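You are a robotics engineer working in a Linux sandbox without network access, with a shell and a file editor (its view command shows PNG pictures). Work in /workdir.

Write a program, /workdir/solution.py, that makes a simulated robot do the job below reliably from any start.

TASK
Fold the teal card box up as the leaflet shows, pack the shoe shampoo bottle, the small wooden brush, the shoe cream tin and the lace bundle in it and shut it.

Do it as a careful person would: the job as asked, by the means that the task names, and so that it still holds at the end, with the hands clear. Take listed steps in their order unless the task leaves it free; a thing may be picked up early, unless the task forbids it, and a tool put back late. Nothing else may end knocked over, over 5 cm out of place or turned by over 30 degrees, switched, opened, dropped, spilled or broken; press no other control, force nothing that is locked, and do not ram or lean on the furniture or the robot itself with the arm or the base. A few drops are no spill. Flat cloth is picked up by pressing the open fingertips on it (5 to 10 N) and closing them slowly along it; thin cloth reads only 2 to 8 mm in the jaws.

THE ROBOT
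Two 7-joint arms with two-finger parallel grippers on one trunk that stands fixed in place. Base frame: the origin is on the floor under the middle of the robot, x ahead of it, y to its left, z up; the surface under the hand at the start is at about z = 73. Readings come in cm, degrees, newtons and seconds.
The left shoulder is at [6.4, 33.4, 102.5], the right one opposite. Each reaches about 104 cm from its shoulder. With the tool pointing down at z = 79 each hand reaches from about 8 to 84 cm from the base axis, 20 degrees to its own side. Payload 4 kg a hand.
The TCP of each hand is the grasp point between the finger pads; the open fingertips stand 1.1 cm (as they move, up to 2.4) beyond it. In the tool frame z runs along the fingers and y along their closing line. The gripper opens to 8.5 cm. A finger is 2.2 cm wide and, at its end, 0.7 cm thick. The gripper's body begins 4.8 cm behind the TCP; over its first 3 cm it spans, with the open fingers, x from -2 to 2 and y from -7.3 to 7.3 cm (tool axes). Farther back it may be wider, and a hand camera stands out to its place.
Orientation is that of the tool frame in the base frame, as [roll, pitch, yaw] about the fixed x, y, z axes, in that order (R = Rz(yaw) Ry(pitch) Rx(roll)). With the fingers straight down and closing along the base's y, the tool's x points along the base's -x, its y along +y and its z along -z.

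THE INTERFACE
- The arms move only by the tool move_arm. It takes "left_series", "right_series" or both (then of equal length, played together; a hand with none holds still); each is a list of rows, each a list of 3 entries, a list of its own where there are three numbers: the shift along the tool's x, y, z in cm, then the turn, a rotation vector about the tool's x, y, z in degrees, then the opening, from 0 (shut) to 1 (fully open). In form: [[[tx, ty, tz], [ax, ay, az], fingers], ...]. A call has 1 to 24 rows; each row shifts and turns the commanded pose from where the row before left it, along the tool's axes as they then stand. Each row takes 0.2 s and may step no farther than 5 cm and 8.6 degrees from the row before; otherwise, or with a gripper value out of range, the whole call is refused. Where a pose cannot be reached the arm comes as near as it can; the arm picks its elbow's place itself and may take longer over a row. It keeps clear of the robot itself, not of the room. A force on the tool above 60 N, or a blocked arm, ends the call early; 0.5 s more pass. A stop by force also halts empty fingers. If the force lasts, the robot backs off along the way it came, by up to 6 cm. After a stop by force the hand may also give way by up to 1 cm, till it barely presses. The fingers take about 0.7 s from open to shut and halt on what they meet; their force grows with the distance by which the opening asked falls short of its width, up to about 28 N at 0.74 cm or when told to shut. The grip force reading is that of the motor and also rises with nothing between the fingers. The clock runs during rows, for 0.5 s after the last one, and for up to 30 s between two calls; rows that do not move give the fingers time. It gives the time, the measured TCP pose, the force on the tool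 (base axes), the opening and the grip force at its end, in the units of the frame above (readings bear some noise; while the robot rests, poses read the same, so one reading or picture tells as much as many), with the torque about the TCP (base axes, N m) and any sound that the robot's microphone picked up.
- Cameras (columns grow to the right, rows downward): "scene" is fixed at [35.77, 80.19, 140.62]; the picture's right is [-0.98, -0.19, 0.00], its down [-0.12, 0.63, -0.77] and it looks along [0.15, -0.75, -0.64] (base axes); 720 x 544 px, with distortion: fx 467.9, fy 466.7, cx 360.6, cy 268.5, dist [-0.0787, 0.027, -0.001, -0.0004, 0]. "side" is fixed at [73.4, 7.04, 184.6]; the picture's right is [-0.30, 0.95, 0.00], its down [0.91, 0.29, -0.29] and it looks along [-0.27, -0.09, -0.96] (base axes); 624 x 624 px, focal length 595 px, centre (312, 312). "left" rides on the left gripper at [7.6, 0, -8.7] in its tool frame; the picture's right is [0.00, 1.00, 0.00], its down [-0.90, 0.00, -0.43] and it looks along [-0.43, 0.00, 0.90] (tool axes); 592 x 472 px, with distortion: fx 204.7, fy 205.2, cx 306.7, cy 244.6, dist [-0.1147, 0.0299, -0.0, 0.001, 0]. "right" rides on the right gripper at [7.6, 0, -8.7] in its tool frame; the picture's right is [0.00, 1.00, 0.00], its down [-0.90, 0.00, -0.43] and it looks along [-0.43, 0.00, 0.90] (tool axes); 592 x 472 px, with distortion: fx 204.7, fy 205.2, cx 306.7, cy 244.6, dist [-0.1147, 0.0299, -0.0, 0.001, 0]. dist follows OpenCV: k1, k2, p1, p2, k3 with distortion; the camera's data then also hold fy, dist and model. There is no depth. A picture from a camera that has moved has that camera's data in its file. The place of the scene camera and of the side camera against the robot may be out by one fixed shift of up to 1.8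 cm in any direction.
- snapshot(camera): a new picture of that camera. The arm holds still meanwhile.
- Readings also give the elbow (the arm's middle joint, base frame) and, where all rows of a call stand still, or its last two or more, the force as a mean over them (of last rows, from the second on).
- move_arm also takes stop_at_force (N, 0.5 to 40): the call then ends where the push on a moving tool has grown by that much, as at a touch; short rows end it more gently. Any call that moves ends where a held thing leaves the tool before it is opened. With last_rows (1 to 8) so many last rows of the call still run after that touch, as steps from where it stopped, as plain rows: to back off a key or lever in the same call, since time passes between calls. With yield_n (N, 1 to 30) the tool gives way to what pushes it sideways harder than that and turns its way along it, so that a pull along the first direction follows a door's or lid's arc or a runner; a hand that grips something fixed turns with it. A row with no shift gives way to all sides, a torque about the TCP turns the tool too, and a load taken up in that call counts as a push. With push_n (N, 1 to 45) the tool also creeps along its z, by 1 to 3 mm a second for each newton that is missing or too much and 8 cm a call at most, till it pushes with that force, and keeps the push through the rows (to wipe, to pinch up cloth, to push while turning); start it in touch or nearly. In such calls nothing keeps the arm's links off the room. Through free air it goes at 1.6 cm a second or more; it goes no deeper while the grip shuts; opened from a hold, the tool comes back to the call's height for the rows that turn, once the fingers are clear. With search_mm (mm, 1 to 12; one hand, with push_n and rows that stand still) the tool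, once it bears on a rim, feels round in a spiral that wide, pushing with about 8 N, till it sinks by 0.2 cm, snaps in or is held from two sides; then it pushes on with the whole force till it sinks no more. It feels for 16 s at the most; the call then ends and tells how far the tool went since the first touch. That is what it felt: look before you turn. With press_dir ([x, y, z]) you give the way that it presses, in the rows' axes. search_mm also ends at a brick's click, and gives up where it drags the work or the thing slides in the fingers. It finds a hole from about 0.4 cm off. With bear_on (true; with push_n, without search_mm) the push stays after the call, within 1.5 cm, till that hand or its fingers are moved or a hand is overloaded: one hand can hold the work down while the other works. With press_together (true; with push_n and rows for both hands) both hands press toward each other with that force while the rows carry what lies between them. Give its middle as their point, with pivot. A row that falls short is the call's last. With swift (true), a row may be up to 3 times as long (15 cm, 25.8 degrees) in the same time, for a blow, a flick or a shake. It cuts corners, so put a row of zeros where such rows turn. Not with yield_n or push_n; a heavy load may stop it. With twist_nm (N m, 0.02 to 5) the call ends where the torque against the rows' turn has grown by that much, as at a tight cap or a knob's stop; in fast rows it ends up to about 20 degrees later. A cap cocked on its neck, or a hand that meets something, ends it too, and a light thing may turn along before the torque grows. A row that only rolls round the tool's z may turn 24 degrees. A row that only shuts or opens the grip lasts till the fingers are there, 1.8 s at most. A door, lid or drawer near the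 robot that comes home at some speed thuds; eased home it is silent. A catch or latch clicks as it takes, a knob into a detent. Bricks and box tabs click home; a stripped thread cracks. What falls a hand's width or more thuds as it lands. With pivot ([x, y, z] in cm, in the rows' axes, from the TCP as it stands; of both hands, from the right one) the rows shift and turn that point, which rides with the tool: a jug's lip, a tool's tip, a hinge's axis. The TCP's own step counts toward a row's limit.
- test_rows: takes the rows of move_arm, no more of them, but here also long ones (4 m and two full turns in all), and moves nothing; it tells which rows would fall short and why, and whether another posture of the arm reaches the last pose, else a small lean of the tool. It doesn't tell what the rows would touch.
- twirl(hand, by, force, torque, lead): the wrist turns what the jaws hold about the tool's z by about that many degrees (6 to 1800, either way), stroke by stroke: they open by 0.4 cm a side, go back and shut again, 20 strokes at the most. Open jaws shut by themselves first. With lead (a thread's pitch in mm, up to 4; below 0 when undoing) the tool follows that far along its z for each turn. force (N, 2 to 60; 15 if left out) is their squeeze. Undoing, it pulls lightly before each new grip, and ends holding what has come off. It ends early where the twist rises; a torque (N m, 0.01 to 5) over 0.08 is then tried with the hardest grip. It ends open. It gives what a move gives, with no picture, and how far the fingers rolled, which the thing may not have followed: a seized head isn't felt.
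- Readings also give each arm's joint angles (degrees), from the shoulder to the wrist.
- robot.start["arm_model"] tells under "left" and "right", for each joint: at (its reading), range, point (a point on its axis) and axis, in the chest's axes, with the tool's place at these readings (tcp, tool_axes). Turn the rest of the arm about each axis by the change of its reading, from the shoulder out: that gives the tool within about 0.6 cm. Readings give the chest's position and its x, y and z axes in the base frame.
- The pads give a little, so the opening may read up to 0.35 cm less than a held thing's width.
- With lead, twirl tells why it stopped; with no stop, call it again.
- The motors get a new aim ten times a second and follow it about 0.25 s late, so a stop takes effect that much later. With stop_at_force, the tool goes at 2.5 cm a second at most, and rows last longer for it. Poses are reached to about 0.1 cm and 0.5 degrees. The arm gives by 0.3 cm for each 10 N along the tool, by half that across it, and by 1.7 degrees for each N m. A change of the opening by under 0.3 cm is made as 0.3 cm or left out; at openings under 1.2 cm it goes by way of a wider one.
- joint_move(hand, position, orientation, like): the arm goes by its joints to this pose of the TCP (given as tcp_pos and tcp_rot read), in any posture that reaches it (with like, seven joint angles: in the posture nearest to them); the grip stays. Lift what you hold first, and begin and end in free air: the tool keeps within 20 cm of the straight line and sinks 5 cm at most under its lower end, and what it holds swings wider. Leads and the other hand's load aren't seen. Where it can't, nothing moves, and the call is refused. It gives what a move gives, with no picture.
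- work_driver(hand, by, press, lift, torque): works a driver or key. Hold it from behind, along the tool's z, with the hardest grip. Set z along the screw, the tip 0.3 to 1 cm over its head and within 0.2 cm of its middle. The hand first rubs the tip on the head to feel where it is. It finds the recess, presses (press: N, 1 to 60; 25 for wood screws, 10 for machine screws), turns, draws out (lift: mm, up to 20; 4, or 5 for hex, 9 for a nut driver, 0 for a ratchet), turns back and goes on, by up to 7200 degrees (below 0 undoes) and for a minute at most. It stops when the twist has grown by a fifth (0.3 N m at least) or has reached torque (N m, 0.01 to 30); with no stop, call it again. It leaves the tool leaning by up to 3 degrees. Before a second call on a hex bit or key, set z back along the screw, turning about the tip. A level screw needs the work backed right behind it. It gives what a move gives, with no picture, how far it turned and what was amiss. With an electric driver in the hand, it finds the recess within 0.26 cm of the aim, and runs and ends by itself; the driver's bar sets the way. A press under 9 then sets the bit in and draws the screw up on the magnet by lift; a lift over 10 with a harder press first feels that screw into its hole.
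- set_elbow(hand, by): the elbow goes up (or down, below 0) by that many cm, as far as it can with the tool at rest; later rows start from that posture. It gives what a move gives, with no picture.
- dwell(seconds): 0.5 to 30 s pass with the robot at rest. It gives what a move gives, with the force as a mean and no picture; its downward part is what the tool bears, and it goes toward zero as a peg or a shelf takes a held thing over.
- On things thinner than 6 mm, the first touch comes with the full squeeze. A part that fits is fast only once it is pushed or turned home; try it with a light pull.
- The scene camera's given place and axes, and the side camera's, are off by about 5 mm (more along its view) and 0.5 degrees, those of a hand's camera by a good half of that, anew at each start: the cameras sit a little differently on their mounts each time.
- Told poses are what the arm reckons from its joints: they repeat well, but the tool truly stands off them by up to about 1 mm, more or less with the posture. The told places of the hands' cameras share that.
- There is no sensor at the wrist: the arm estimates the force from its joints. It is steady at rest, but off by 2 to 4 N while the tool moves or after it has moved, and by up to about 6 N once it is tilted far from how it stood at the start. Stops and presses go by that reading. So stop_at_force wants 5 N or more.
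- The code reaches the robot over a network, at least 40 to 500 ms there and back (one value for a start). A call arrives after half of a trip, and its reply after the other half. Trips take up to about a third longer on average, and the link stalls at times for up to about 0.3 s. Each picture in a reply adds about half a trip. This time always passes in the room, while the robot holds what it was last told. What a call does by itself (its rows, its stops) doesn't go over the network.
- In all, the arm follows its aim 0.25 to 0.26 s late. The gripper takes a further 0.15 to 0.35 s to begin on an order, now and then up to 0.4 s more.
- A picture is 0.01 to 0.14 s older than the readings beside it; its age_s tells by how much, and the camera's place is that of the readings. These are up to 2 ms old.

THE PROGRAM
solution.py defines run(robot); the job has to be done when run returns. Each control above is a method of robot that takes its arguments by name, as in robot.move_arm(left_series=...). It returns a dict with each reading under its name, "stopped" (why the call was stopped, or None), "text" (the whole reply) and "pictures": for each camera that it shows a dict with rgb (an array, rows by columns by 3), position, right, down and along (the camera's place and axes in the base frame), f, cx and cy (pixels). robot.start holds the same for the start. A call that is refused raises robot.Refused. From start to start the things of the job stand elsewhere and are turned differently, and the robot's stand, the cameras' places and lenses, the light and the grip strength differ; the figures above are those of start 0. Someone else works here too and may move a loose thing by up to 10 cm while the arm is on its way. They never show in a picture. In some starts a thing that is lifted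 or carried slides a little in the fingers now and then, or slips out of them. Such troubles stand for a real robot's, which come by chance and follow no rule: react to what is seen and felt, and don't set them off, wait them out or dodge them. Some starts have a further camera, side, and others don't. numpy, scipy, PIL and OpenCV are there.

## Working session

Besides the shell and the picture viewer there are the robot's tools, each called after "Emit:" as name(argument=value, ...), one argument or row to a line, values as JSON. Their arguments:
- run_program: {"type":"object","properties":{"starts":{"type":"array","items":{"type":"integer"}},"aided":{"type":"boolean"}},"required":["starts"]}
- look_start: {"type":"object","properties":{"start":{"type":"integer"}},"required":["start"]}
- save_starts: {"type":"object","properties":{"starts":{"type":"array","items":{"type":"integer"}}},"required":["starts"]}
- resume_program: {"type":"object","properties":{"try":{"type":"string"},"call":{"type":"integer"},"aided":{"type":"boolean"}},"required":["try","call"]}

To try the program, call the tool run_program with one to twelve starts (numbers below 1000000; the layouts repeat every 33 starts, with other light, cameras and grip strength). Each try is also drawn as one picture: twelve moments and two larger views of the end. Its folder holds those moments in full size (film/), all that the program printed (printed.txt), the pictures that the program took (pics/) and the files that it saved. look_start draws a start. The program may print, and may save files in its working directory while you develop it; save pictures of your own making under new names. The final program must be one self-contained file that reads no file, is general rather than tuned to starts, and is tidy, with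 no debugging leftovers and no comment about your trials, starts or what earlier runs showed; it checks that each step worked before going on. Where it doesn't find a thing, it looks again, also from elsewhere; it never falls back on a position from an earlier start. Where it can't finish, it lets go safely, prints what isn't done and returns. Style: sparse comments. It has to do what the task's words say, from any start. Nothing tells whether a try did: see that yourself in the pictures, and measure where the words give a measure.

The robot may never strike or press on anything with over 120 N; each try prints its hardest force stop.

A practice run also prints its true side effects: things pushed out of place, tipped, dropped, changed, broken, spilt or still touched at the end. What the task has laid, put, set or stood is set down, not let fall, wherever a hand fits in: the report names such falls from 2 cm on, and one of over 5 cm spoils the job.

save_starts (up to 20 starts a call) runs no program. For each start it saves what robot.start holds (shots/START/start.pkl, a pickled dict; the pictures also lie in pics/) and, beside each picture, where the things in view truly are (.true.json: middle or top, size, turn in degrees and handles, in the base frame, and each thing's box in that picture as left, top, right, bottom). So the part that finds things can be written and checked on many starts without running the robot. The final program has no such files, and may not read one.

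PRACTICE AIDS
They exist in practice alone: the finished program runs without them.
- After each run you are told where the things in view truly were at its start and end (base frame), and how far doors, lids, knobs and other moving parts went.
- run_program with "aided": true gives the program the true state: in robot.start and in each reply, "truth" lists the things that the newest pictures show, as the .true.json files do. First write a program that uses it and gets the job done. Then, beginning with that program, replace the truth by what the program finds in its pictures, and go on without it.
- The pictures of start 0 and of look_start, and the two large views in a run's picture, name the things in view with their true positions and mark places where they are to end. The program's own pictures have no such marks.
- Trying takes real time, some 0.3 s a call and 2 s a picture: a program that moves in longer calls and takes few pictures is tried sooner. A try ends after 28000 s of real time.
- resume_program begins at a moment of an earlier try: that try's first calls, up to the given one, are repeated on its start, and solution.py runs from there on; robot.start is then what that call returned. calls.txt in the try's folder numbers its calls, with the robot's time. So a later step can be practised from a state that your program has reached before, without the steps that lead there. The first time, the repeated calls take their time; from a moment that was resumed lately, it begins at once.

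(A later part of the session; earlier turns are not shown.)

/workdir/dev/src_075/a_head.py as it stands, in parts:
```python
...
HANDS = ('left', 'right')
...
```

View /workdir/view/a.png

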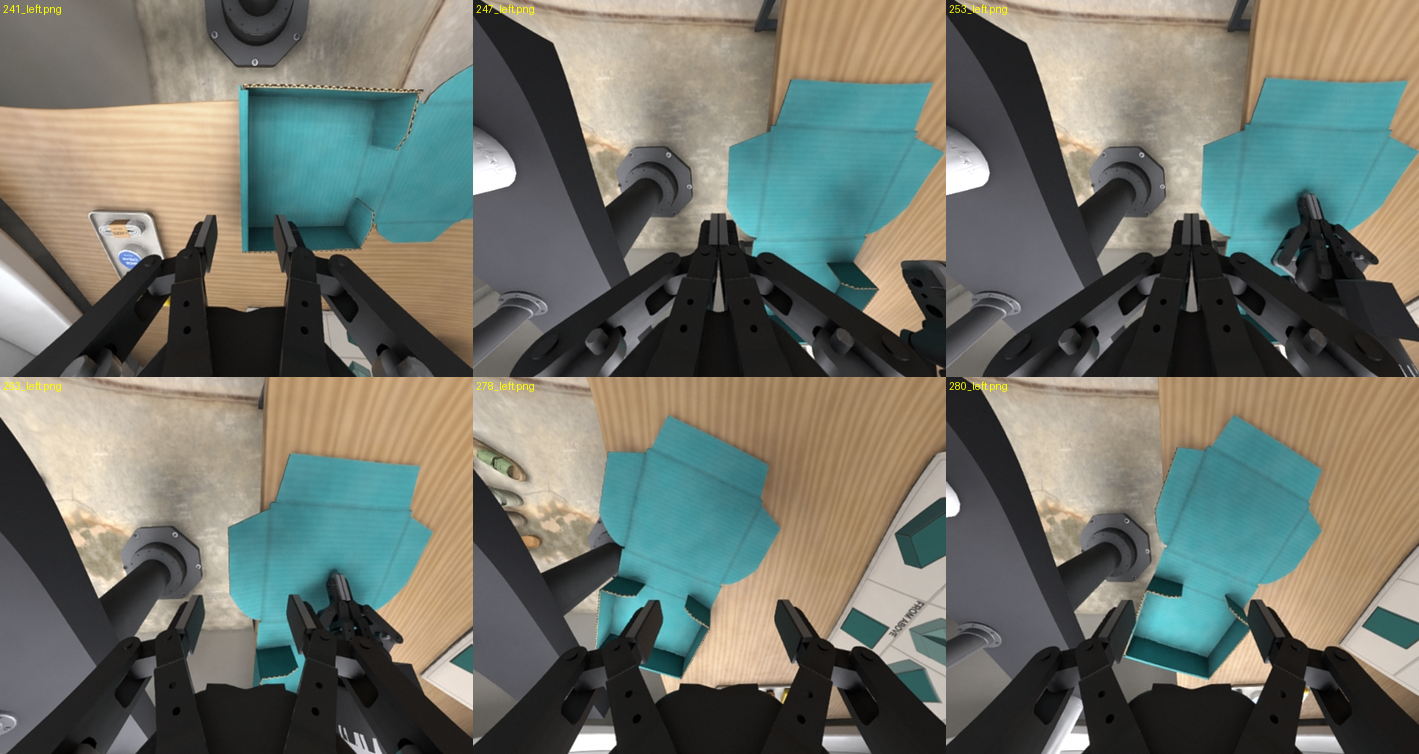

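```bash
cd /workdir; cat > dev/p2.py <<'E'


def show(r):
    print(r.get('t'), r.get('stopped'), [l for l in r.get('text', '').splitlines() if 'heard' in l])
    for h in HANDS: print(' ', h, r[h + '_tcp_pos'], r[h + '_tcp_rot'], 'F', r[h + '_wrist_force'], 'T', r[h + '_torque'], 'w', r[h + '_width'], r[h + '_joint angles'], r[h + '_elbow'])
def parts(r):
    T = r.get('truth') or []
    if isinstance(T, dict): T = T.get('things', [])
    print('  ', '; '.join('%s %s' % (t['name'][14:] or 'box', t.get('now', (t['centre'], t.get('yaw'), t.get('tilt')))) for t in T if t['name'].startswith('teal') and 'inside' not in t['name']))
def run(robot):
    show(robot.start); parts(robot.start)
    for c in ('scene', 'left', 'right'): r = robot.snapshot(camera=c)
    parts(r)
    for _ in range(2):
        r = robot.dwell(seconds=0.5); show(r); parts(r)
E
cat src/a_head.py dev/p2.py > solution.py
```

```text
(no output)
```

Emit:
resume_program(
  try="076_start251",
  call=227,
  aided=true,
)

```text
start 251: the program ran to its end; ended at 458 s after 5 calls; force stops 0; side effects: care box lid is still touched; care box left dust is still touched; picture: runs/077_start251/film.png
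truly, at the start (base frame, cm): teal card box middle [61.3, 22.4, 73.1], turned 151.0 degrees; shoe shampoo bottle middle [84.5, -27.6, 74.4], turned -89.0 degrees; teal card box inside top [61.2, 22.3, 73.3], turned 151.0 degrees; small wooden brush middle [77.9, -27.6, 74.5], turned -94.0 degrees; shoe cream tin middle [70.9, -27.4, 74.4], turned -91.0 degrees; lace bundle middle [64.0, -27.3, 74.3], turned -87.0 degrees; teal card box back wall middle [55.4, 11.9, 73.1], turned to -0.0 degrees (shut 90.0, open 0.0); teal card box right back ear middle [44.2, 18.5, 73.1], turned to 0.0 degrees (shut 90.0, open 0.0); teal card box right side middle [49.9, 28.8, 73.1], turned to 0.0 degrees (shut 90.0, open 0.0); teal card box lid middle [49.8, 1.8, 73.1], turned to -0.0 degrees (shut 90.0, open 0.0); teal card box right lid wing middle [39.2, 7.3, 73.1], turned to 0.0 degrees (shut 90.0, open 0.0); teal card box lid flap middle [44.4, -7.9, 73.1], turned to 0.0 degrees (shut 90.0, open 0.0); teal card box left back ear middle [67.0, 5.8, 73.1], turned to 0.0 degrees (shut 90.0, open 0.0); teal card box left side middle [72.7, 16.1, 73.1], turned to -0.0 degrees (shut 90.0, open 0.0); teal card box left lid wing middle [60.1, -4.4, 73.1], turned to 0.0 degrees (shut 90.0, open 0.0); teal card box front wall middle [67.2, 33.0, 73.1], turned to -0.0 degrees (shut 90.0, open 0.0)
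truly, at the end (base frame, cm): teal card box middle [54.4, 3.8, 73.2], turned -1.0 degrees; shoe shampoo bottle middle [84.5, -27.6, 74.4], turned -89.0 degrees; teal card box inside top [54.4, 3.9, 73.3], turned -1.0 degrees; small wooden brush middle [77.9, -27.6, 74.5], turned -94.0 degrees; shoe cream tin middle [70.9, -27.4, 74.4], turned -91.0 degrees; lace bundle middle [64.0, -27.3, 74.3], turned -87.0 degrees; teal card box lid middle [54.9, 27.4, 73.1], turned to 0.0 degrees (shut 90.0, open 0.0); teal card box left lid wing middle [45.1, 27.9, 75.4], turned to 88.9 degrees (shut 90.0, open 0.0); teal card box back wall middle [54.7, 15.8, 73.1], turned to -0.0 degrees (shut 90.0, open 0.0); teal card box right lid wing middle [66.9, 27.5, 73.2], turned to 0.2 degrees (shut 90.0, open 0.0); teal card box lid flap middle [55.1, 38.5, 73.1], turned to 0.0 degrees (shut 90.0, open 0.0); teal card box left back ear middle [47.3, 13.0, 76.1], turned to 83.3 degrees (shut 90.0, open 0.0); teal card box right back ear middle [61.9, 12.7, 76.1], turned to 84.3 degrees (shut 90.0, open 0.0); teal card box left side middle [44.2, 3.9, 76.1], turned to 88.8 degrees (shut 90.0, open 0.0); teal card box right side middle [64.6, 3.6, 76.1], turned to 88.8 degrees (shut 90.0, open 0.0); teal card box inner wall middle [54.3, -4.7, 76.2], turned to 99.6 degrees (shut 90.0, open 0.0)
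truly, parts that move: teal card box back wall turns from 90 (shut) to 0 (open) degrees: -0 at the start, -3.1 to 0.2 on the way, -0 at the end; teal card box right back ear turns from 90 (shut) to 0 (open) degrees: 0 at the start, -48.8 to 151.2 on the way, 84.3 at the end; teal card box right side turns from 90 (shut) to 0 (open) degrees: 0 at the start, -2.1 to 152.1 on the way, 88.8 at the end; teal card box lid turns from 90 (shut) to 0 (open) degrees: -0 at the start, -0 to 0.6 on the way, 0 at the end; teal card box right lid wing turns from 90 (shut) to 0 (open) degrees: 0 at the start, 0 to 0.2 on the way, 0.2 at the end; teal card box lid flap turns from 90 (shut) to 0 (open) degrees: 0 at the start, 0 to 0 on the way, 0 at the end; teal card box left back ear turns from 90 (shut) to 0 (open) degrees: 0 at the start, -40.8 to 148.9 on the way, 83.3 at the end; teal card box left side turns from 90 (shut) to 0 (open) degrees: -0 at the start, -0 to 149.6 on the way, 88.8 at the end
454.3 None []
  left [45.11, 29.21, 78.6] [179.7, 0.0, 89.0] F [1.2, 1.0, -1.1] T [-0.35, 0.0, -0.08] w 0.27 [31.6, 39.0, 37.8, 117.4, -40.4, 36.7, -55.4] [29.2, 19.51, 134.9]
  right [54.78, 25.49, 75.77] [-177.5, 40.1, -89.1] F [5.9, 1.0, 26.0] T [0.21, -0.24, -0.16] w 0.0 [31.3, 66.2, -16.3, 67.0, -37.7, 26.6, -93.7] [39.09, -13.5, 119.6]
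   box ([54.4, 3.8, 73.2], -1.0, 0); lid 0.0; left lid wing 88.9; back wall -0.0; right lid wing 0.2; lid flap 0.0; left back ear 83.3; right back ear 84.3; left side 88.8; right side 88.8; inner wall 99.5
   box ([54.4, 3.8, 73.2], -1.0, 0); lid 0.0; left lid wing 88.9; back wall -0.0; right lid wing 0.2; lid flap 0.0; left back ear 83.3; right back ear 84.3; left side 88.8; right side 88.8; inner wall 99.5
456.7 None []
  left [45.11, 29.21, 78.6] [179.7, 0.0, 89.0] F [1.1, 0.2, 0.2] T [0.36, -0.06, 0.09] w 0.27 [31.6, 39.0, 37.8, 117.5, -40.4, 36.6, -55.4] [29.2, 19.51, 134.9]
  right [54.78, 25.49, 75.77] [-177.5, 40.1, -89.1] F [6.3, 1.7, 25.4] T [0.22, -0.25, -0.18] w 0.0 [31.3, 66.2, -16.3, 67.0, -37.7, 26.6, -93.7] [39.09, -13.5, 119.6]
   box ([54.4, 3.8, 73.2], -1.0, 0); lid 0.0; left lid wing 88.9; back wall -0.0; right lid wing 0.2; lid flap 0.0; left back ear 83.3; right back ear 84.3; left side 88.8; right side 88.8; inner wall 99.5
458.0 None []
  left [45.11, 29.21, 78.6] [179.7, 0.0, 89.0] F [1.2, 0.2, 0.3] T [0.4, -0.07, 0.08] w 0.27 [31.6, 39.0, 37.8, 117.5, -40.4, 36.6, -55.4] [29.2, 19.51, 134.9]
  right [54.77, 25.49, 75.77] [-177.5, 40.1, -89.1] F [6.4, 1.7, 25.3] T [0.22, -0.27, -0.16] w 0.0 [31.3, 66.2, -16.3, 67.0, -37.7, 26.6, -93.7] [39.09, -13.5, 119.6]
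   box ([54.4, 3.8, 73.2], -1.0, 0); lid 0.0; left lid wing 88.9; back wall -0.0; right lid wing 0.2; lid flap 0.0; left back ear 83.3; right back ear 84.3; left side 88.8; right side 88.8; inner wall 99.6
```

```bash
cd /workdir && ls && ls runs | tail -20 && cat dev/p2.py && cat dev/final.sh && wc -l src/*
```

```text
__pycache__
dev
pics
runs
shots
solution.py
src
start0
tools
view
074_start356
074_start357
074_start359
074_start361
074_start362
075_start227
075_start232
075_start258
075_start260
075_start263
075_start356
076_start231
076_start233
076_start234
076_start236
076_start239
076_start244
076_start246
076_start251
077_start251


def show(r):
    print(r.get('t'), r.get('stopped'), [l for l in r.get('text', '').splitlines() if 'heard' in l])
    for h in HANDS: print(' ', h, r[h + '_tcp_pos'], r[h + '_tcp_rot'], 'F', r[h + '_wrist_force'], 'T', r[h + '_torque'], 'w', r[h + '_width'], r[h + '_joint angles'], r[h + '_elbow'])
def parts(r):
    T = r.get('truth') or []
    if isinstance(T, dict): T = T.get('things', [])
    print('  ', '; '.join('%s %s' % (t['name'][14:] or 'box', t.get('now', (t['centre'], t.get('yaw'), t.get('tilt')))) for t in T if t['name'].startswith('teal') and 'inside' not in t['name']))
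def run(robot):
    show(robot.start); parts(robot.start)
    for c in ('scene', 'left', 'right'): r = robot.snapshot(camera=c)
    parts(r)
    for _ in range(2):
        r = robot.dwell(seconds=0.5); show(r); parts(r)
#!/bin/bash
cd /workdir && cat src/*.py | grep -v "found.score = score" > solution.py && python3 -m py_compile solution.py && echo "final built: $(wc -l < solution.py) lines"
   68 src/a_head.py
   86 src/b_card.py
  232 src/c_view.py
  145 src/c_view2.py
  238 src/d_arms.py
  217 src/e_job.py
  340 src/f_fold.py
  223 src/g_pack.py
   12 src/z_run.py
 1561 total
```

```bash
cd /workdir && cat src/d_arms.py
```

```text
# Balls (x, y, z, radius in the tool's axes) that cover fingers, gripper, camera and wrist.
HULL = np.array([(0, 0, 1, 1.6), (0, 4, -3, 2.5), (0, -4, -3, 2.5), (0, 4.5, -7, 3), (0, -4.5, -7, 3), (0, 0, -10.5, 5.5),
                 (6.5, 0, -9.5, 3), (6, 0, -17, 4), (0, 0, -17, 4.8), (0, 0, -24, 4.8), (0, 0, -31, 5)])


def finger_reach(width):
    """How far the fingertips stand beyond the TCP at this opening."""
    return 2.36 - 1.26 * (max(width - 0.8, 0.0) / 7.7) ** 2.15


def bearing(hand, point):
    return math.degrees(math.atan2(point[1] - SHOULDER[hand][1], point[0] - SHOULDER[hand][0]))


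def distance(hand, point):
    return math.hypot(point[0] - SHOULDER[hand][0], point[1] - SHOULDER[hand][1])


class Pose:
    """A hand: the point between its fingertips, the heading of its camera, the lean of its wrist, its opening."""

    def __init__(self, tip, heading, lean=(0.0, 0.0), width=0.0):
        self.tip = np.array(tip, float)
        self.heading = float(heading)
        self.lean = np.array(lean, float)
        self.width = float(width)

    def but(self, **changes):
        return Pose(**{**vars(self), **changes})

    def raised(self, by):
        return self.but(tip=self.tip + UP * by)

    def above(self, height):
        return self.raised(max(TABLE + height - self.tip[2], 0))

    def axes(self):
        return turn([-self.lean[1], self.lean[0], 0]) @ turn([0, 0, self.heading]) @ np.diag([1.0, -1.0, -1.0])

    def tcp(self):
        return self.tip - self.axes()[:, 2] * finger_reach(self.width)

    def wrist(self):
        return self.tcp() - self.axes()[:, 2] * 31.0

    def stretch(self, hand):
        return np.linalg.norm(self.wrist() - SHOULDER[hand])

    def reachable(self, hand):
        """The same pose, leaning toward the shoulder or away from it as far as the arm's reach calls for."""
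        pose = self
        while not FOLDED < pose.stretch(hand) < STRETCHED and np.linalg.norm(pose.lean) < 65:
            pose = pose.but(lean=pose.lean + way(bearing(hand, self.tip))[:2] * (1 if pose.stretch(hand) < 50 else -1))
        return pose

    def hull(self, hand):
        """Middles and radii of balls round the hand and the forearm."""
        wrist, span = self.wrist(), min(self.stretch(hand), 73)
        along = (wrist - SHOULDER[hand]) / self.stretch(hand)
        up = UP - along * along[2]
        part = (42 ** 2 - 31.4 ** 2 + span ** 2) / (2 * span)
        elbow = SHOULDER[hand] + along * part + up / np.linalg.norm(up) * math.sqrt(max(42 ** 2 - part ** 2, 0))
        middles = np.vstack([HULL[:, :3] @ self.axes().T + self.tcp(), np.linspace(wrist, elbow, 5)[1:]])
        return middles, np.r_[HULL[:, 3], [5] * 4]

    def toward(self, goal, part):
        return Pose(*(a + (b - a) * part for a, b in zip(vars(self).values(), vars(goal).values())))


def gap(poses):
    (left, left_radii), (right, right_radii) = (poses[hand].hull(hand) for hand in HANDS)
    return (np.linalg.norm(left[:, None] - right, axis=2) - left_radii[:, None] - right_radii).min()


def pressing(point, toward, lean, heading):
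    """Shut fingers that lean toward a direction and touch the point with their lowest edge."""
    half = 1.1 * abs(cos(heading - toward)) + 0.55 * abs(sin(heading - toward))
    return Pose(point + UP * half * sin(lean), heading, lean * way(toward)[:2])


def overlook(point, heading, height):
    """A pose whose camera has the point in the free half of its picture."""
    return Pose(np.array([*point[:2], TABLE + height]) - way(heading) * 6, heading, width=FULL)


class Arms:
    """Moves the hands through absolute poses and keeps the commanded ones."""

    def __init__(self, robot):
        self.robot = robot
        self.read = dict(robot.start)
        self.aim = {}
        self.loaded = False
        self.clicks = 0
        for hand in HANDS:
            pose = self.actual(hand, min(self.width(hand), FULL))
            roll = self.read[hand + '_joint angles'][6]
            guess = bearing(hand, pose.tip) + (roll if hand == 'right' else -roll)
            self.aim[hand] = pose.but(heading=guess + wrap(pose.heading - guess))

    def actual(self, hand, width=None):
        width = self.width(hand) if width is None else width
        axes = Rotation.from_euler('xyz', self.read[hand + '_tcp_rot'], degrees=True).as_matrix()
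        back = -axes[:, 2]
        side = math.hypot(back[0], back[1])
        lean = back[:2] / max(side, 1e-9) * math.degrees(math.atan2(side, back[2]))
        flat = turn([lean[1], -lean[0], 0]) @ axes
        heading = math.degrees(math.atan2(flat[1, 0], flat[0, 0]))
        if hand in self.aim:
            heading = self.aim[hand].heading + wrap(heading - self.aim[hand].heading)
        return Pose(np.array(self.read[hand + '_tcp_pos']) + axes[:, 2] * finger_reach(width), heading, lean, width)

    def force(self, hand):
        return np.array(self.read[hand + '_wrist_force'], float)

    def width(self, hand):
        return self.read[hand + '_width']

    def steps(self, hand, poses, speed, last=None):
        out, last = [], last or self.aim[hand]
        for pose in poses:
            pose = pose.reachable(hand)
            middle = bearing(hand, pose.wrist())
            pose = pose.but(heading=middle + wrap(pose.heading - middle))
            swing = math.hypot(pose.heading - last.heading, np.linalg.norm(pose.lean - last.lean))
            count = max(1, math.ceil(np.linalg.norm(pose.tip - last.tip) / (0.2 * speed) - 1e-6),
                        math.ceil(np.linalg.norm(pose.tcp() - last.tcp()) / 4.5), math.ceil(swing / 7.5))
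            while any(self.too_long(last.toward(pose, i / count), last.toward(pose, (i + 1) / count)) for i in range(count)):
                count += 1
            out += [last.toward(pose, (i + 1) / count) for i in range(count)]
            last = pose
        return out

    def too_long(self, last, pose):
        shift, swing, _ = self.row(last, pose)
        return np.linalg.norm(shift) > 4.9 or np.linalg.norm(swing) > 8.5

    @staticmethod
    def row(last, pose):
        axes = last.axes()
        return [(axes.T @ (pose.tcp() - last.tcp())).tolist(), rotvec(axes.T @ pose.axes()).tolist(),
                float(np.clip(pose.width / FULL, 0, 1))]

    def take(self, reply):
        self.read.update(reply)
        self.clicks += sum(line.count('click') for line in reply['text'].splitlines() if line.startswith('heard'))

    def move(self, paths, speed=22.0, settle=0, **options):
        """Plays a list of poses for each hand, and raises Trouble where that is stopped or falls short."""
        steps = {hand: self.steps(hand, poses, speed) for hand, poses in paths.items()}
        steps = {hand: s + s[-1:] * settle for hand, s in steps.items()}
        restarts = 0
        while any(steps.values()):
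            count = min(max(map(len, steps.values())), 24)
            part = {hand: (s + s[-1:] * count)[:count] for hand, s in steps.items() if s}
            self.take(self.robot.move_arm(**options, **{
                hand + '_series': [self.row(*pair) for pair in zip([self.aim[hand]] + s, s)] for hand, s in part.items()}))
            text, stopped = self.read['text'], self.read['stopped']
            reason = stopped or next((line for line in text.splitlines() if 'out of reach' in line), None)
            self.aim.update({hand: s[-1] for hand, s in part.items()})
            if not reason:
                steps = {hand: s[count:] for hand, s in steps.items()}
                continue
            steps = {hand: steps.get(hand) or [self.aim[hand]] for hand in HANDS}
            self.resync(HANDS if stopped else part)
            # Card that is meant to slide in the jaws counts as a lost load, too.
            row = re.search(r'stopped in row (\d+).*held thing left', text)
            if self.loaded or not row or restarts > 5:
                raise Trouble(reason)
            restarts += 1
            steps = {hand: self.steps(hand, s[min(int(row.group(1)), len(s)) - 1:], speed) for hand, s in steps.items()}

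    def resync(self, hands):
        self.aim.update({hand: self.actual(hand, self.aim[hand].width) for hand in hands})

    def go(self, hand, *poses, **options):
        self.move({hand: list(poses)}, **options)

    def plan(self, stages, height):
        """The paths for these goals, one stage after the other, and how near the arms come on them."""
        now, paths, least = dict(self.aim), [], 99.0
        for goals in stages:
            paths.append({hand: [now[hand].above(height), goal.above(height), goal] for hand, goal in goals.items()})
            steps = {hand: self.steps(hand, poses, 22, now[hand]) for hand, poses in paths[-1].items()}
            for i in range(max(map(len, steps.values()))):
                now.update({hand: s[min(i, len(s) - 1)] for hand, s in steps.items()})
                least = min(least, gap(now))
        return paths, least

    def travel(self, goals, height=10.0, settle=1):
        """Takes each hand up, across and down to its goal, in an order that keeps the arms apart."""
        singly = [{hand: goal} for hand, goal in goals.items()]
        orders = [[goals], singly, singly[::-1]]
        for hand, y in (('right', -22), ('left', 22)):
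            aside = self.aim[hand].above(height)
            if hand in goals or not (self.loaded or self.aim[hand].tip[2] < TABLE + 5):
                orders.append([{hand: aside.but(tip=aside.tip + (0, y, 0))}, *sorted(singly, key=lambda goal: hand in goal)])
        needed = min(2.5, gap(self.aim), gap({**self.aim, **goals}) if len(goals) > 1 else 2.5) - 0.2
        plans = []
        for order in orders:
            plans.append(self.plan(order, height))
            if plans[-1][1] > needed:
                break
        for paths in max(plans, key=lambda plan: plan[1])[0]:
            self.move(paths, settle=settle)
        off = [hand for hand, goal in goals.items() if np.linalg.norm(self.actual(hand, goal.width).tip - goal.tip) > 0.6]
        if off and settle:
            self.wait(0.6)
            self.resync(off)
            self.move({hand: [goals[hand]] for hand in off}, settle=1)

    def wait(self, seconds):
        self.take(self.robot.dwell(seconds=seconds))

    def swing_elbow(self, hand, low, high):
        """Keeps the elbow a little outward: the upper arm's roll drifts, and inward the arms get in each other's way."""
        pose, goal = self.aim[hand], (low + high) / 2
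        if low < self.read[hand + '_joint angles'][2] < high or pose.tip[2] < TABLE + 9:
            return
        for _ in range(4):
            joints = np.array(self.read[hand + '_joint angles'])
            if abs(goal - joints[2]) < 8:
                return
            like = joints + np.clip(goal - joints[2], -40, 40) * np.array([0.6, 0, 1, 0, -0.55, 0, 0.5])
            try:
                self.take(self.robot.joint_move(
                    hand=hand, position=pose.tcp().tolist(), like=like.tolist(),
                    orientation=Rotation.from_matrix(pose.axes()).as_euler('xyz', degrees=True).tolist()))
            except self.robot.Refused:
                return
            if self.read['stopped']:
                self.resync(HANDS)
                return

    def picture(self, camera):
        return self.robot.snapshot(camera=camera)['pictures'][camera]
```

```bash
cd /workdir && cat src/f_fold.py
```

```text
LENGTH = {'side': 5.8, 'wing': 5.1, 'inner': 6.05, 'flap': 5.3}
# The folds of the rolled front wall when it is let go, without and with its tabs in their slots.
SPRUNG = {'front': 52.0, 'top': 28.0, 'inner': 72.0}
LOCKED = {'front': 90.0, 'top': 84.0, 'inner': 96.0,
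          **dict.fromkeys([('side', 1), ('side', -1), ('ear', 1, -1), ('ear', -1, -1)], 89.0)}


def curl(wall, inner, along, out=0.0):
    """A point of the inner wall in the front crease's axes, with both walls at these slopes."""
    middle = (wall + inner) / 2
    return (5.81 * cos(wall) + 0.68 * cos(middle) + along * cos(inner) + out * sin(inner),
            0.15 + 5.81 * sin(wall) + 0.68 * sin(middle) + along * sin(inner) - out * cos(inner))


class Folder(Bench):
    """The steps of the leaflet."""

    def drag(self, _):
        """Moves the flat blank toward its place under two fingertips, which slip a little as they go."""
        arms = self.arms
        goal = self.work_place()
        self.holding = None
        spots = dict(zip(HANDS if self.lid_left() else HANDS[::-1], (26, -18)))

        def strokes():
            box, out = self.box, {}
            far = max(np.linalg.norm(goal.point(0, y, 0) - box.point(0, y, 0)) for y in spots.values())
            part = min(1, 13 / far)
            aim = Frame(*(box.origin + (goal.origin - box.origin) * part)[:2], box.yaw + wrap(goal.yaw - box.yaw) * part)
            for hand, y in spots.items():
                while box.point(0, y, 0)[0] < self.edge + 3 and abs(y) > 8:
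                    y *= 0.9
                shift = aim.point(0, y, 0) - box.point(0, y, 0)
                start = box.point(0, y, 0) - box.axes[:, 0] * 0.3 * (shift @ box.axes[:, 0])
                ends = start, np.maximum(start + shift * 1.45, (self.edge + 3, -100, 0))
                lean = math.degrees(math.asin(np.clip((max(distance(hand, p) for p in ends) - 67) / 33.4, 0, 0.75)))
                out[hand] = [pressing(p, bearing(hand, start) + 180, lean, bearing(hand, start)) for p in ends]
            return out, int(4 + far * part * 1.2)

        self.approach(lambda: {hand: s[0].raised(9) for hand, s in strokes()[0].items()}, HANDS, 9, anywhere=True)
        if self.in_place():
            return
        lines, count = strokes()
        arms.move({hand: [start.raised(1.2)] for hand, (start, _) in lines.items()})
        arms.move({hand: [start.raised(-0.1)] for hand, (start, _) in lines.items()}, speed=3, settle=1)
        arms.move({hand: [start.toward(end, (i + 1) / count).raised(-0.1) for i in range(count)]
                   for hand, (start, end) in lines.items()}, settle=1)
        arms.move({hand: [arms.aim[hand].raised(10)] for hand in HANDS}, settle=1)
        shifts = [(end.tip - start.tip) / 1.45 for start, end in lines.values()]
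        ends = [self.box.point(0, y, 0) + shift for y, shift in zip(spots.values(), shifts)]
        along = ends[0] - ends[1]
        middle = (18 * ends[0] + 26 * ends[1]) / 44
        self.box = self.box.moved(*middle[:2], math.degrees(math.atan2(along[1], along[0])) - 90)
        self.look(*HANDS)

    def pry(self, hand, crease, length, y, heading, count):
        """Lifts a flat panel a little, by the friction of a finger pushed against its cut edge."""
        arms = self.arms

        def at(r, z):
            return crease.pose((r + 0.55, y, z), heading, (2, 0))

        inward = cos(crease.yaw - bearing(hand, crease.origin))
        deeper, outside = 0.08 * (count % 2), length + 0.7 + 0.5 * (count // 2)
        arms.go(hand, at(outside, 0.8), settle=1)
        # A push toward the robot makes the arm rise, so the finger is sent deeper to keep it on the table.
        rise = max(inward, 0)
        arms.go(hand, at(outside, -0.2 - 0.15 * rise - deeper), speed=3)
        push, z = 1.9, min(-0.1, -0.15 - 0.45 * inward) - deeper
        arms.go(hand, at(length, -0.12 - 0.28 * rise - deeper), at(length - push, z - 0.3 * rise), speed=2)
        z += 0.5
        arms.go(hand, at(length - push, z), speed=0.6, settle=1)
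        for _ in range(2):
            miss = 18 - arms.force(hand) @ crease.axes[:, 0]
            if miss < 2:
                break
            if miss > 12:
                raise Trouble('the finger slipped over the edge of the card')
            push += 0.12 * miss
            z -= 0.022 * inward * miss
            arms.go(hand, at(length - push, z), speed=2, settle=1)
        arms.go(hand, *[at(length * cos(t) - push, z + (length - 0.5) * (sin(t) - sin(3))) for t in range(5, 39, 3)])
        if arms.force(hand) @ crease.axes[:, 0] < 6:
            raise Trouble('the card slipped off the finger')
        arms.go(hand, at(length + 1.2, 3.5), speed=8)

    def stand(self, hand, name, y, heading, count):
        """Stands a flat panel of the held blank up, and ends with it pinched."""
        arms = self.arms
        length = LENGTH[name if isinstance(name, str) else name[0]]

        def crease():
            return self.box.at(0, -15.3, -90) if name == 'inner' else self.box.crease(name)

        def at(r, z, width=6.5, lean=5):
            return crease().pose((r - width / 2, y, z + width / 2 * sin(lean)), heading, (lean, 0), width)

        if self.box.folds[name] < 20:
            self.look(hand)
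            self.pry(hand, crease(), length, y, heading, count)
            self.box.folds[name] = 14.0
        arms.go(hand, at(length + 1.0, 9), settle=3)
        self.look(hand)
        scale = length / 5.8
        arms.go(hand, at(length + 1.0, 3))
        arms.go(hand, at(length + 1.0, 0.2), speed=10)
        arms.go(hand, *[at(r * scale, z * scale) for r, z in
                        ((4.7, 0.2), (4.5, 1.0), (4.2, 1.7), (3.8, 2.3), (3.2, 2.8), (2.4, 3.1))], speed=2.5)
        arms.go(hand, at(1.0, 3.5 * scale, 3, 0), at(0.15, 3.6 * scale, 0, 0), speed=3, settle=3)
        if not 0.12 < arms.width(hand) < 0.8:
            raise Trouble('the card is not between the fingers')
        self.box.folds[name] = 45.0

    def bend_over(self, hand, name, y, heading, top, seconds):
        """Creases a panel well past upright, since card springs back."""
        arms = self.arms
        crease, length = self.box.crease(name), LENGTH[name[0]]
        radius = length - 0.9

        def at(r, z):
            return crease.pose((r - 1.25, y, z), heading, width=2.5)

        def bent(angle):
            return at(radius * cos(angle) + 0.15 * sin(angle), 0.15 + radius * sin(angle) - 0.15 * cos(angle))

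        arms.go(hand, at(0.6, length * 0.62), settle=2)
        arms.go(hand, *map(bent, [*range(90, top, 6), top]), settle=1)
        extra = 0
        for _ in range(3):
            lag = arms.actual(hand).tip[2] - bent(top).tip[2]
            if lag < 0.25:
                break
            extra = min(extra + lag * 0.7, 1.0)
            arms.go(hand, bent(top).raised(-extra), settle=4)
        arms.go(hand, bent(top).raised(-0.4 * extra))
        arms.wait(seconds)
        arms.go(hand, *map(bent, range(top, 90, -10)), at(1.25, radius), at(1.25, 10))
        self.box.folds[name] = top * 0.58

    def fold_up(self, name, count):
        """Folds a side or a lid wing up with the left hand while the right one holds the blank down."""
        arms = self.arms
        kind, side = name
        sign = math.copysign(1, self.box.crease(name).axes[1, 1])
        pry_y, bend_y, hold_y, lean, top = (1, 1, -1, 35, 154) if kind == 'side' else (0, 2.5, -2, 38, 162)

        def held():
            return pressing(self.box.crease(name).point(-abs(PANELS[name].hinge[0]), hold_y * sign, 0), -90, lean, -90)

        def hover(r, z):
            return self.box.crease(name).pose((r, pry_y * sign, z), 90 * sign)

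        self.approach(lambda: {'left': hover(LENGTH[kind] + 1.2, 10), 'right': held().raised(12)}, ['left'])
        self.hold('right', held(), 37, self.box.crease(name).yaw)
        self.stand('left', name, pry_y * sign, 90 * sign, count)
        more = 6 if name in self.bent else 0
        self.bend_over('left', name, bend_y * sign, 90 * sign, top + more, 5 + more)
        self.bent.add(name)
        lifted = arms.aim['right'].raised(13)
        arms.move({'right': [lifted, lifted.but(tip=lifted.tip - (0, 6, 0))], 'left': [hover(0, 15), hover(-2, 15)]}, settle=1)
        ears = [('ear', side, end) for end in (1, -1) if kind == 'side']
        self.box.folds.update(dict.fromkeys(ears, -22.0))
        self.look('left', unsure=[name, *ears])

    def fold_ear(self, name, _):
        arms = self.arms
        _, side, end = name
        slope = min(self.box.folds['side', side], 90)
        up = np.array([side * cos(slope), 0, sin(slope)])
        inward = np.array([-side * sin(slope), 0, cos(slope)])
        away = bearing('left', self.box.point(side * 10, end * 9, 0))
        heading = min((90, 270), key=lambda d: abs(wrap(self.box.yaw + d + side * end * 69 - away)))
        begin = float(np.clip(self.box.folds[name], -30, 90))

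        def at(angle, width, height=3.2):
            point = np.array([side * 10.15, end * 8.82, 0.15]) + up * height + 4.3 * (
                cos(angle) * np.array([0, end, 0]) + sin(angle) * inward)
            return self.box.pose(point, heading + side * end * angle, (side * (90 - slope), 0), width)

        def held():
            return pressing(self.box.point(-side * 6, -19 if self.lid_left() else 19, 0), -90, 35, -90)

        if self.holding == side:
            self.approach(lambda: {'left': at(begin, 6, 10.5)}, ['left'])
        else:
            self.approach(lambda: {'left': at(begin, 6, 10.5), 'right': held().raised(11)}, ['left'])
            self.hold('right', held(), 15)
            self.look('left')
        self.holding = None
        arms.go('left', at(begin, 6))
        arms.go('left', at(begin, 0), speed=2, settle=4)
        if not 0.12 < arms.width('left') < 0.8:
            raise Trouble('the ear is not between the fingers')
        arms.go('left', *[at(angle, 0) for angle in np.linspace(begin, 150, math.ceil((150 - begin) / 6) + 1)[1:]], settle=1)
        arms.wait(4.5)
        arms.go('left', *[at(angle, 0) for angle in range(144, 83, -6)])
        arms.go('left', at(84, 3), settle=3)
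        arms.go('left', at(84, 3, 11), settle=1)
        self.box.folds[name] = 84.0
        self.look('left', unsure=[name])
        self.holding = side

    def roll_front(self, count):
        """Raises the front wall, rolls the inner wall over the ears and presses its tabs home."""
        arms = self.arms
        hand = 'right' if self.lid_left() else 'left'
        holder = OTHER[hand]
        sign = 1 if self.lid_left() else -1
        heading = 90 * sign

        def held():
            return pressing(self.box.point(0, 3, 0), self.box.yaw + 90, 35, self.box.yaw + 90 - heading)

        def at(r, z, width, lean=0):
            return self.box.crease('front').pose(
                (r - width / 2 * cos(lean), 0, z + width / 2 * sin(lean)), heading, (lean, 0), width)

        self.holding = None
        if self.box.folds['front'] < 75:
            arms.clicks = 0
        flat = self.box.folds['front'] < 20
        self.approach(lambda: {hand: at(13.4, 10 if flat else 14, 0), holder: held().raised(13)}, [hand], 12)
        if hand == 'left':
            arms.swing_elbow(hand, -48, -22)
        self.hold(holder, held(), 30)
        if flat:
            self.stand(hand, 'inner', 0, heading, count)
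            arms.go(hand, *[at(*curl(wall, 90, 3.3), 0) for wall in range(5, 51, 5)], speed=5)
            arms.go(hand, at(*curl(50, 90, 3.3, 0.15), 2), settle=2)
            arms.go(hand, *[at(*curl(wall, inner, 4.2, 0.15), 2)
                            for wall, inner in ((60, 112), (75, 131), (90, 149), (90, 165), (88, 182))], speed=4)
            arms.go(hand, at(-3.5, 9, 2), at(1, 10, 2), at(3, 13, 2), speed=8)
            self.box.folds.update({'front': 45.0, 'top': 2.0, 'inner': 41.0})
        arms.go(hand, at(11.5, 11, 5.5, 20), at(11.5, 9, 5.5, 45), at(11.5, 4.9, 5.5, 45))
        arms.go(hand, *[at(*place) for place in (
            (7, 4.9, 5.5, 45), (3.9, 4.9, 5.5, 45), (2, 4.5, 5.5, 45), (0.3, 4.1, 5.5, 45), (0.15, 4.1, 5.0, 30),
            (0.15, 4.1, 4.5, 15), (0.15, 3.9, 4.0, 0))], speed=3, settle=1)
        for z, width in ((2.4, 3.5), (1.7, 2.2), (1.7, 1.2)):
            arms.go(hand, at(0.15, z, width), speed=3, settle=1)
        self.box.folds.update(SPRUNG)
        crease = self.box.crease('front')
        for spread in range(15, -6, -1):
            cage = crease.pose((-0.45, 2 * sign, 1.9), heading, (0, spread * sign), 1.5)
            if cage.stretch(hand) < STRETCHED - 0.5:
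                break
        arms.go(hand, crease.pose((-0.45, 0, 1.9), heading, width=1.5), cage, speed=3, settle=2)
        ridge = crease.pose((-0.38 - 0.2 * (count % 2), -5 * sign, 6.1), heading, (-20, (spread - 35) * sign))
        arms.go(holder, arms.aim[holder].raised(10), ridge.raised(4))
        self.hold(holder, ridge, 34, crease.yaw)
        for width in (1.2, 0, 1.3) * 3:
            if arms.clicks < 2:
                arms.go(hand, cage.but(width=width), settle=5)
        arms.go(holder, ridge.raised(4), self.rest(holder))
        arms.go(hand, cage.but(width=6.5), settle=4)
        arms.go(hand, cage.but(width=6.5, lean=(0, 0)).raised(8), at(-3, 15, 0), settle=1)
        if arms.clicks < 2:
            raise Trouble('the tabs did not both click home')
        self.box.folds.update(LOCKED)
        self.look(hand, unsure=['front'])

    def turn_box(self, _):
        """Brings the box beside the tray. To turn it round, its lid is lifted and swung past the robot."""
        goal = self.work_place()
        route = [(*goal.origin[:2], 0, 0)]
        if abs(wrap(self.box.yaw)) > 40:
            x = min(self.edge + 19, 55.5)
            y = max(SHOULDER['left'][1] - math.sqrt(68 ** 2 - (x + 11.7) ** 2), self.tray_side(x - 15, x + 15) + 19, 4)
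            swing = [(x, y, yaw, 15) for yaw in (135, 90, 45) if yaw < self.box.yaw % 360 - 10]
            route = [(*self.box.origin[:2], self.box.yaw, 15), *swing, (goal.origin[0], y, 15, 15), *route]
        self.arms.travel({'right': self.rest('right').but(tip=(self.edge + 4, -30, TABLE + 22))}, settle=0)
        self.slide('front', route)

    def watch(self):
        """Where the left hand waits over the open lid, with the box in its picture."""
        return self.box.pose((-7, 30, 27), 0, width=FULL)

    def raise_lid(self, count):
        """Stands the lid's flap up and, by it, raises the back wall and the lid."""
        arms = self.arms

        def held(y, lean):
            return pressing(self.box.point(0, y, 0), -90, lean, -90)

        def at(back, width, along=3.3):
            slope = 90 + min(max(back - 45, 0), 28)
            tip = 23.1 * cos(back) + along * cos(slope), 0, 0.15 + 23.1 * sin(back) + along * sin(slope)
            return self.box.crease('back').pose(tip, -90, (90 - slope, 0), width)

        self.approach(lambda: {'left': self.box.crease('flap').pose((6.5, 0, 10), -90), 'right': held(23.5, 38).raised(13)},
                      ['left'], self.clearance())
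        self.hold('right', held(23.5, 38), 32)
        self.stand('left', 'flap', 0, -90, count)
        arms.go('right', arms.aim['right'].raised(13), held(1, 30).raised(12))
        self.hold('right', held(1, 30), 25)
        arms.go('left', *[at(back, 0) for back in range(4, 93, 4)], speed=8)
        arms.wait(5)
        arms.go('left', *[at(back, 0) for back in range(88, 47, -4)], speed=8)
        arms.go('left', at(48, 5), settle=3)
        arms.go('left', at(48, 5, 10))
        self.box.folds.update({'back': 34.0, 'flap': 46.0})
        arms.move({'right': [arms.aim['right'].raised(13), overlook(self.box.point(14, 6, 0), 90, 17)],
                   'left': [arms.aim['left'].raised(4), self.watch()]}, settle=1)
        self.look(*HANDS, ranges={'back': (0, 60), 'flap': (0, 90)})

    def put_in_place(self):
        if self.latched:
            self.attempt('move the box beside the tray', self.turn_box, self.in_place)
        elif self.box.folds['front'] < 20:
            self.attempt('lay the blank straight', self.drag, self.in_place, tries=10)

    def step(self, what, action, done, ranges, exact=False):
        """Attempts a step, and first brings the box back whenever it has strayed."""
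        def act(count):
            if not self.in_place(0 if exact and count else SLACK):
                self.put_in_place()
            action(count)

        self.attempt(what, act, done, ranges, 6)

    def fold(self):
        """The leaflet's steps up to the open box."""
        def angle(name):
            return self.box.folds[name]

        near = -1 if self.lid_left() else 1
        self.put_in_place()
        for name in (('side', near), ('side', -near)):
            self.step('fold a side up', partial(self.fold_up, name), lambda: angle(name) > 82, {name: (0, 96)}, True)
        for name in [('ear', side, end) for side in (near, -near) for end in (1, -1)]:
            self.step('fold an ear in', partial(self.fold_ear, name), lambda: angle(name) > 70, {name: (-36, 96)})
        self.step('lock the front wall', self.roll_front, lambda: angle('front') > 82 and self.arms.clicks >= 2,
                  {'front': (0, 90), 'inner': (0, 120)})
        self.latched = True
        self.box.folds.update(LOCKED)
        self.put_in_place()
        for name in (('wing', -1), ('wing', 1)):
            self.step('fold a lid wing up', partial(self.fold_up, name), lambda: angle(name) > 88, {name: (0, 108)}, True)
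        self.step('raise the lid', self.raise_lid, lambda: angle('back') > 20, {'back': (0, 60), 'flap': (0, 96)})
```

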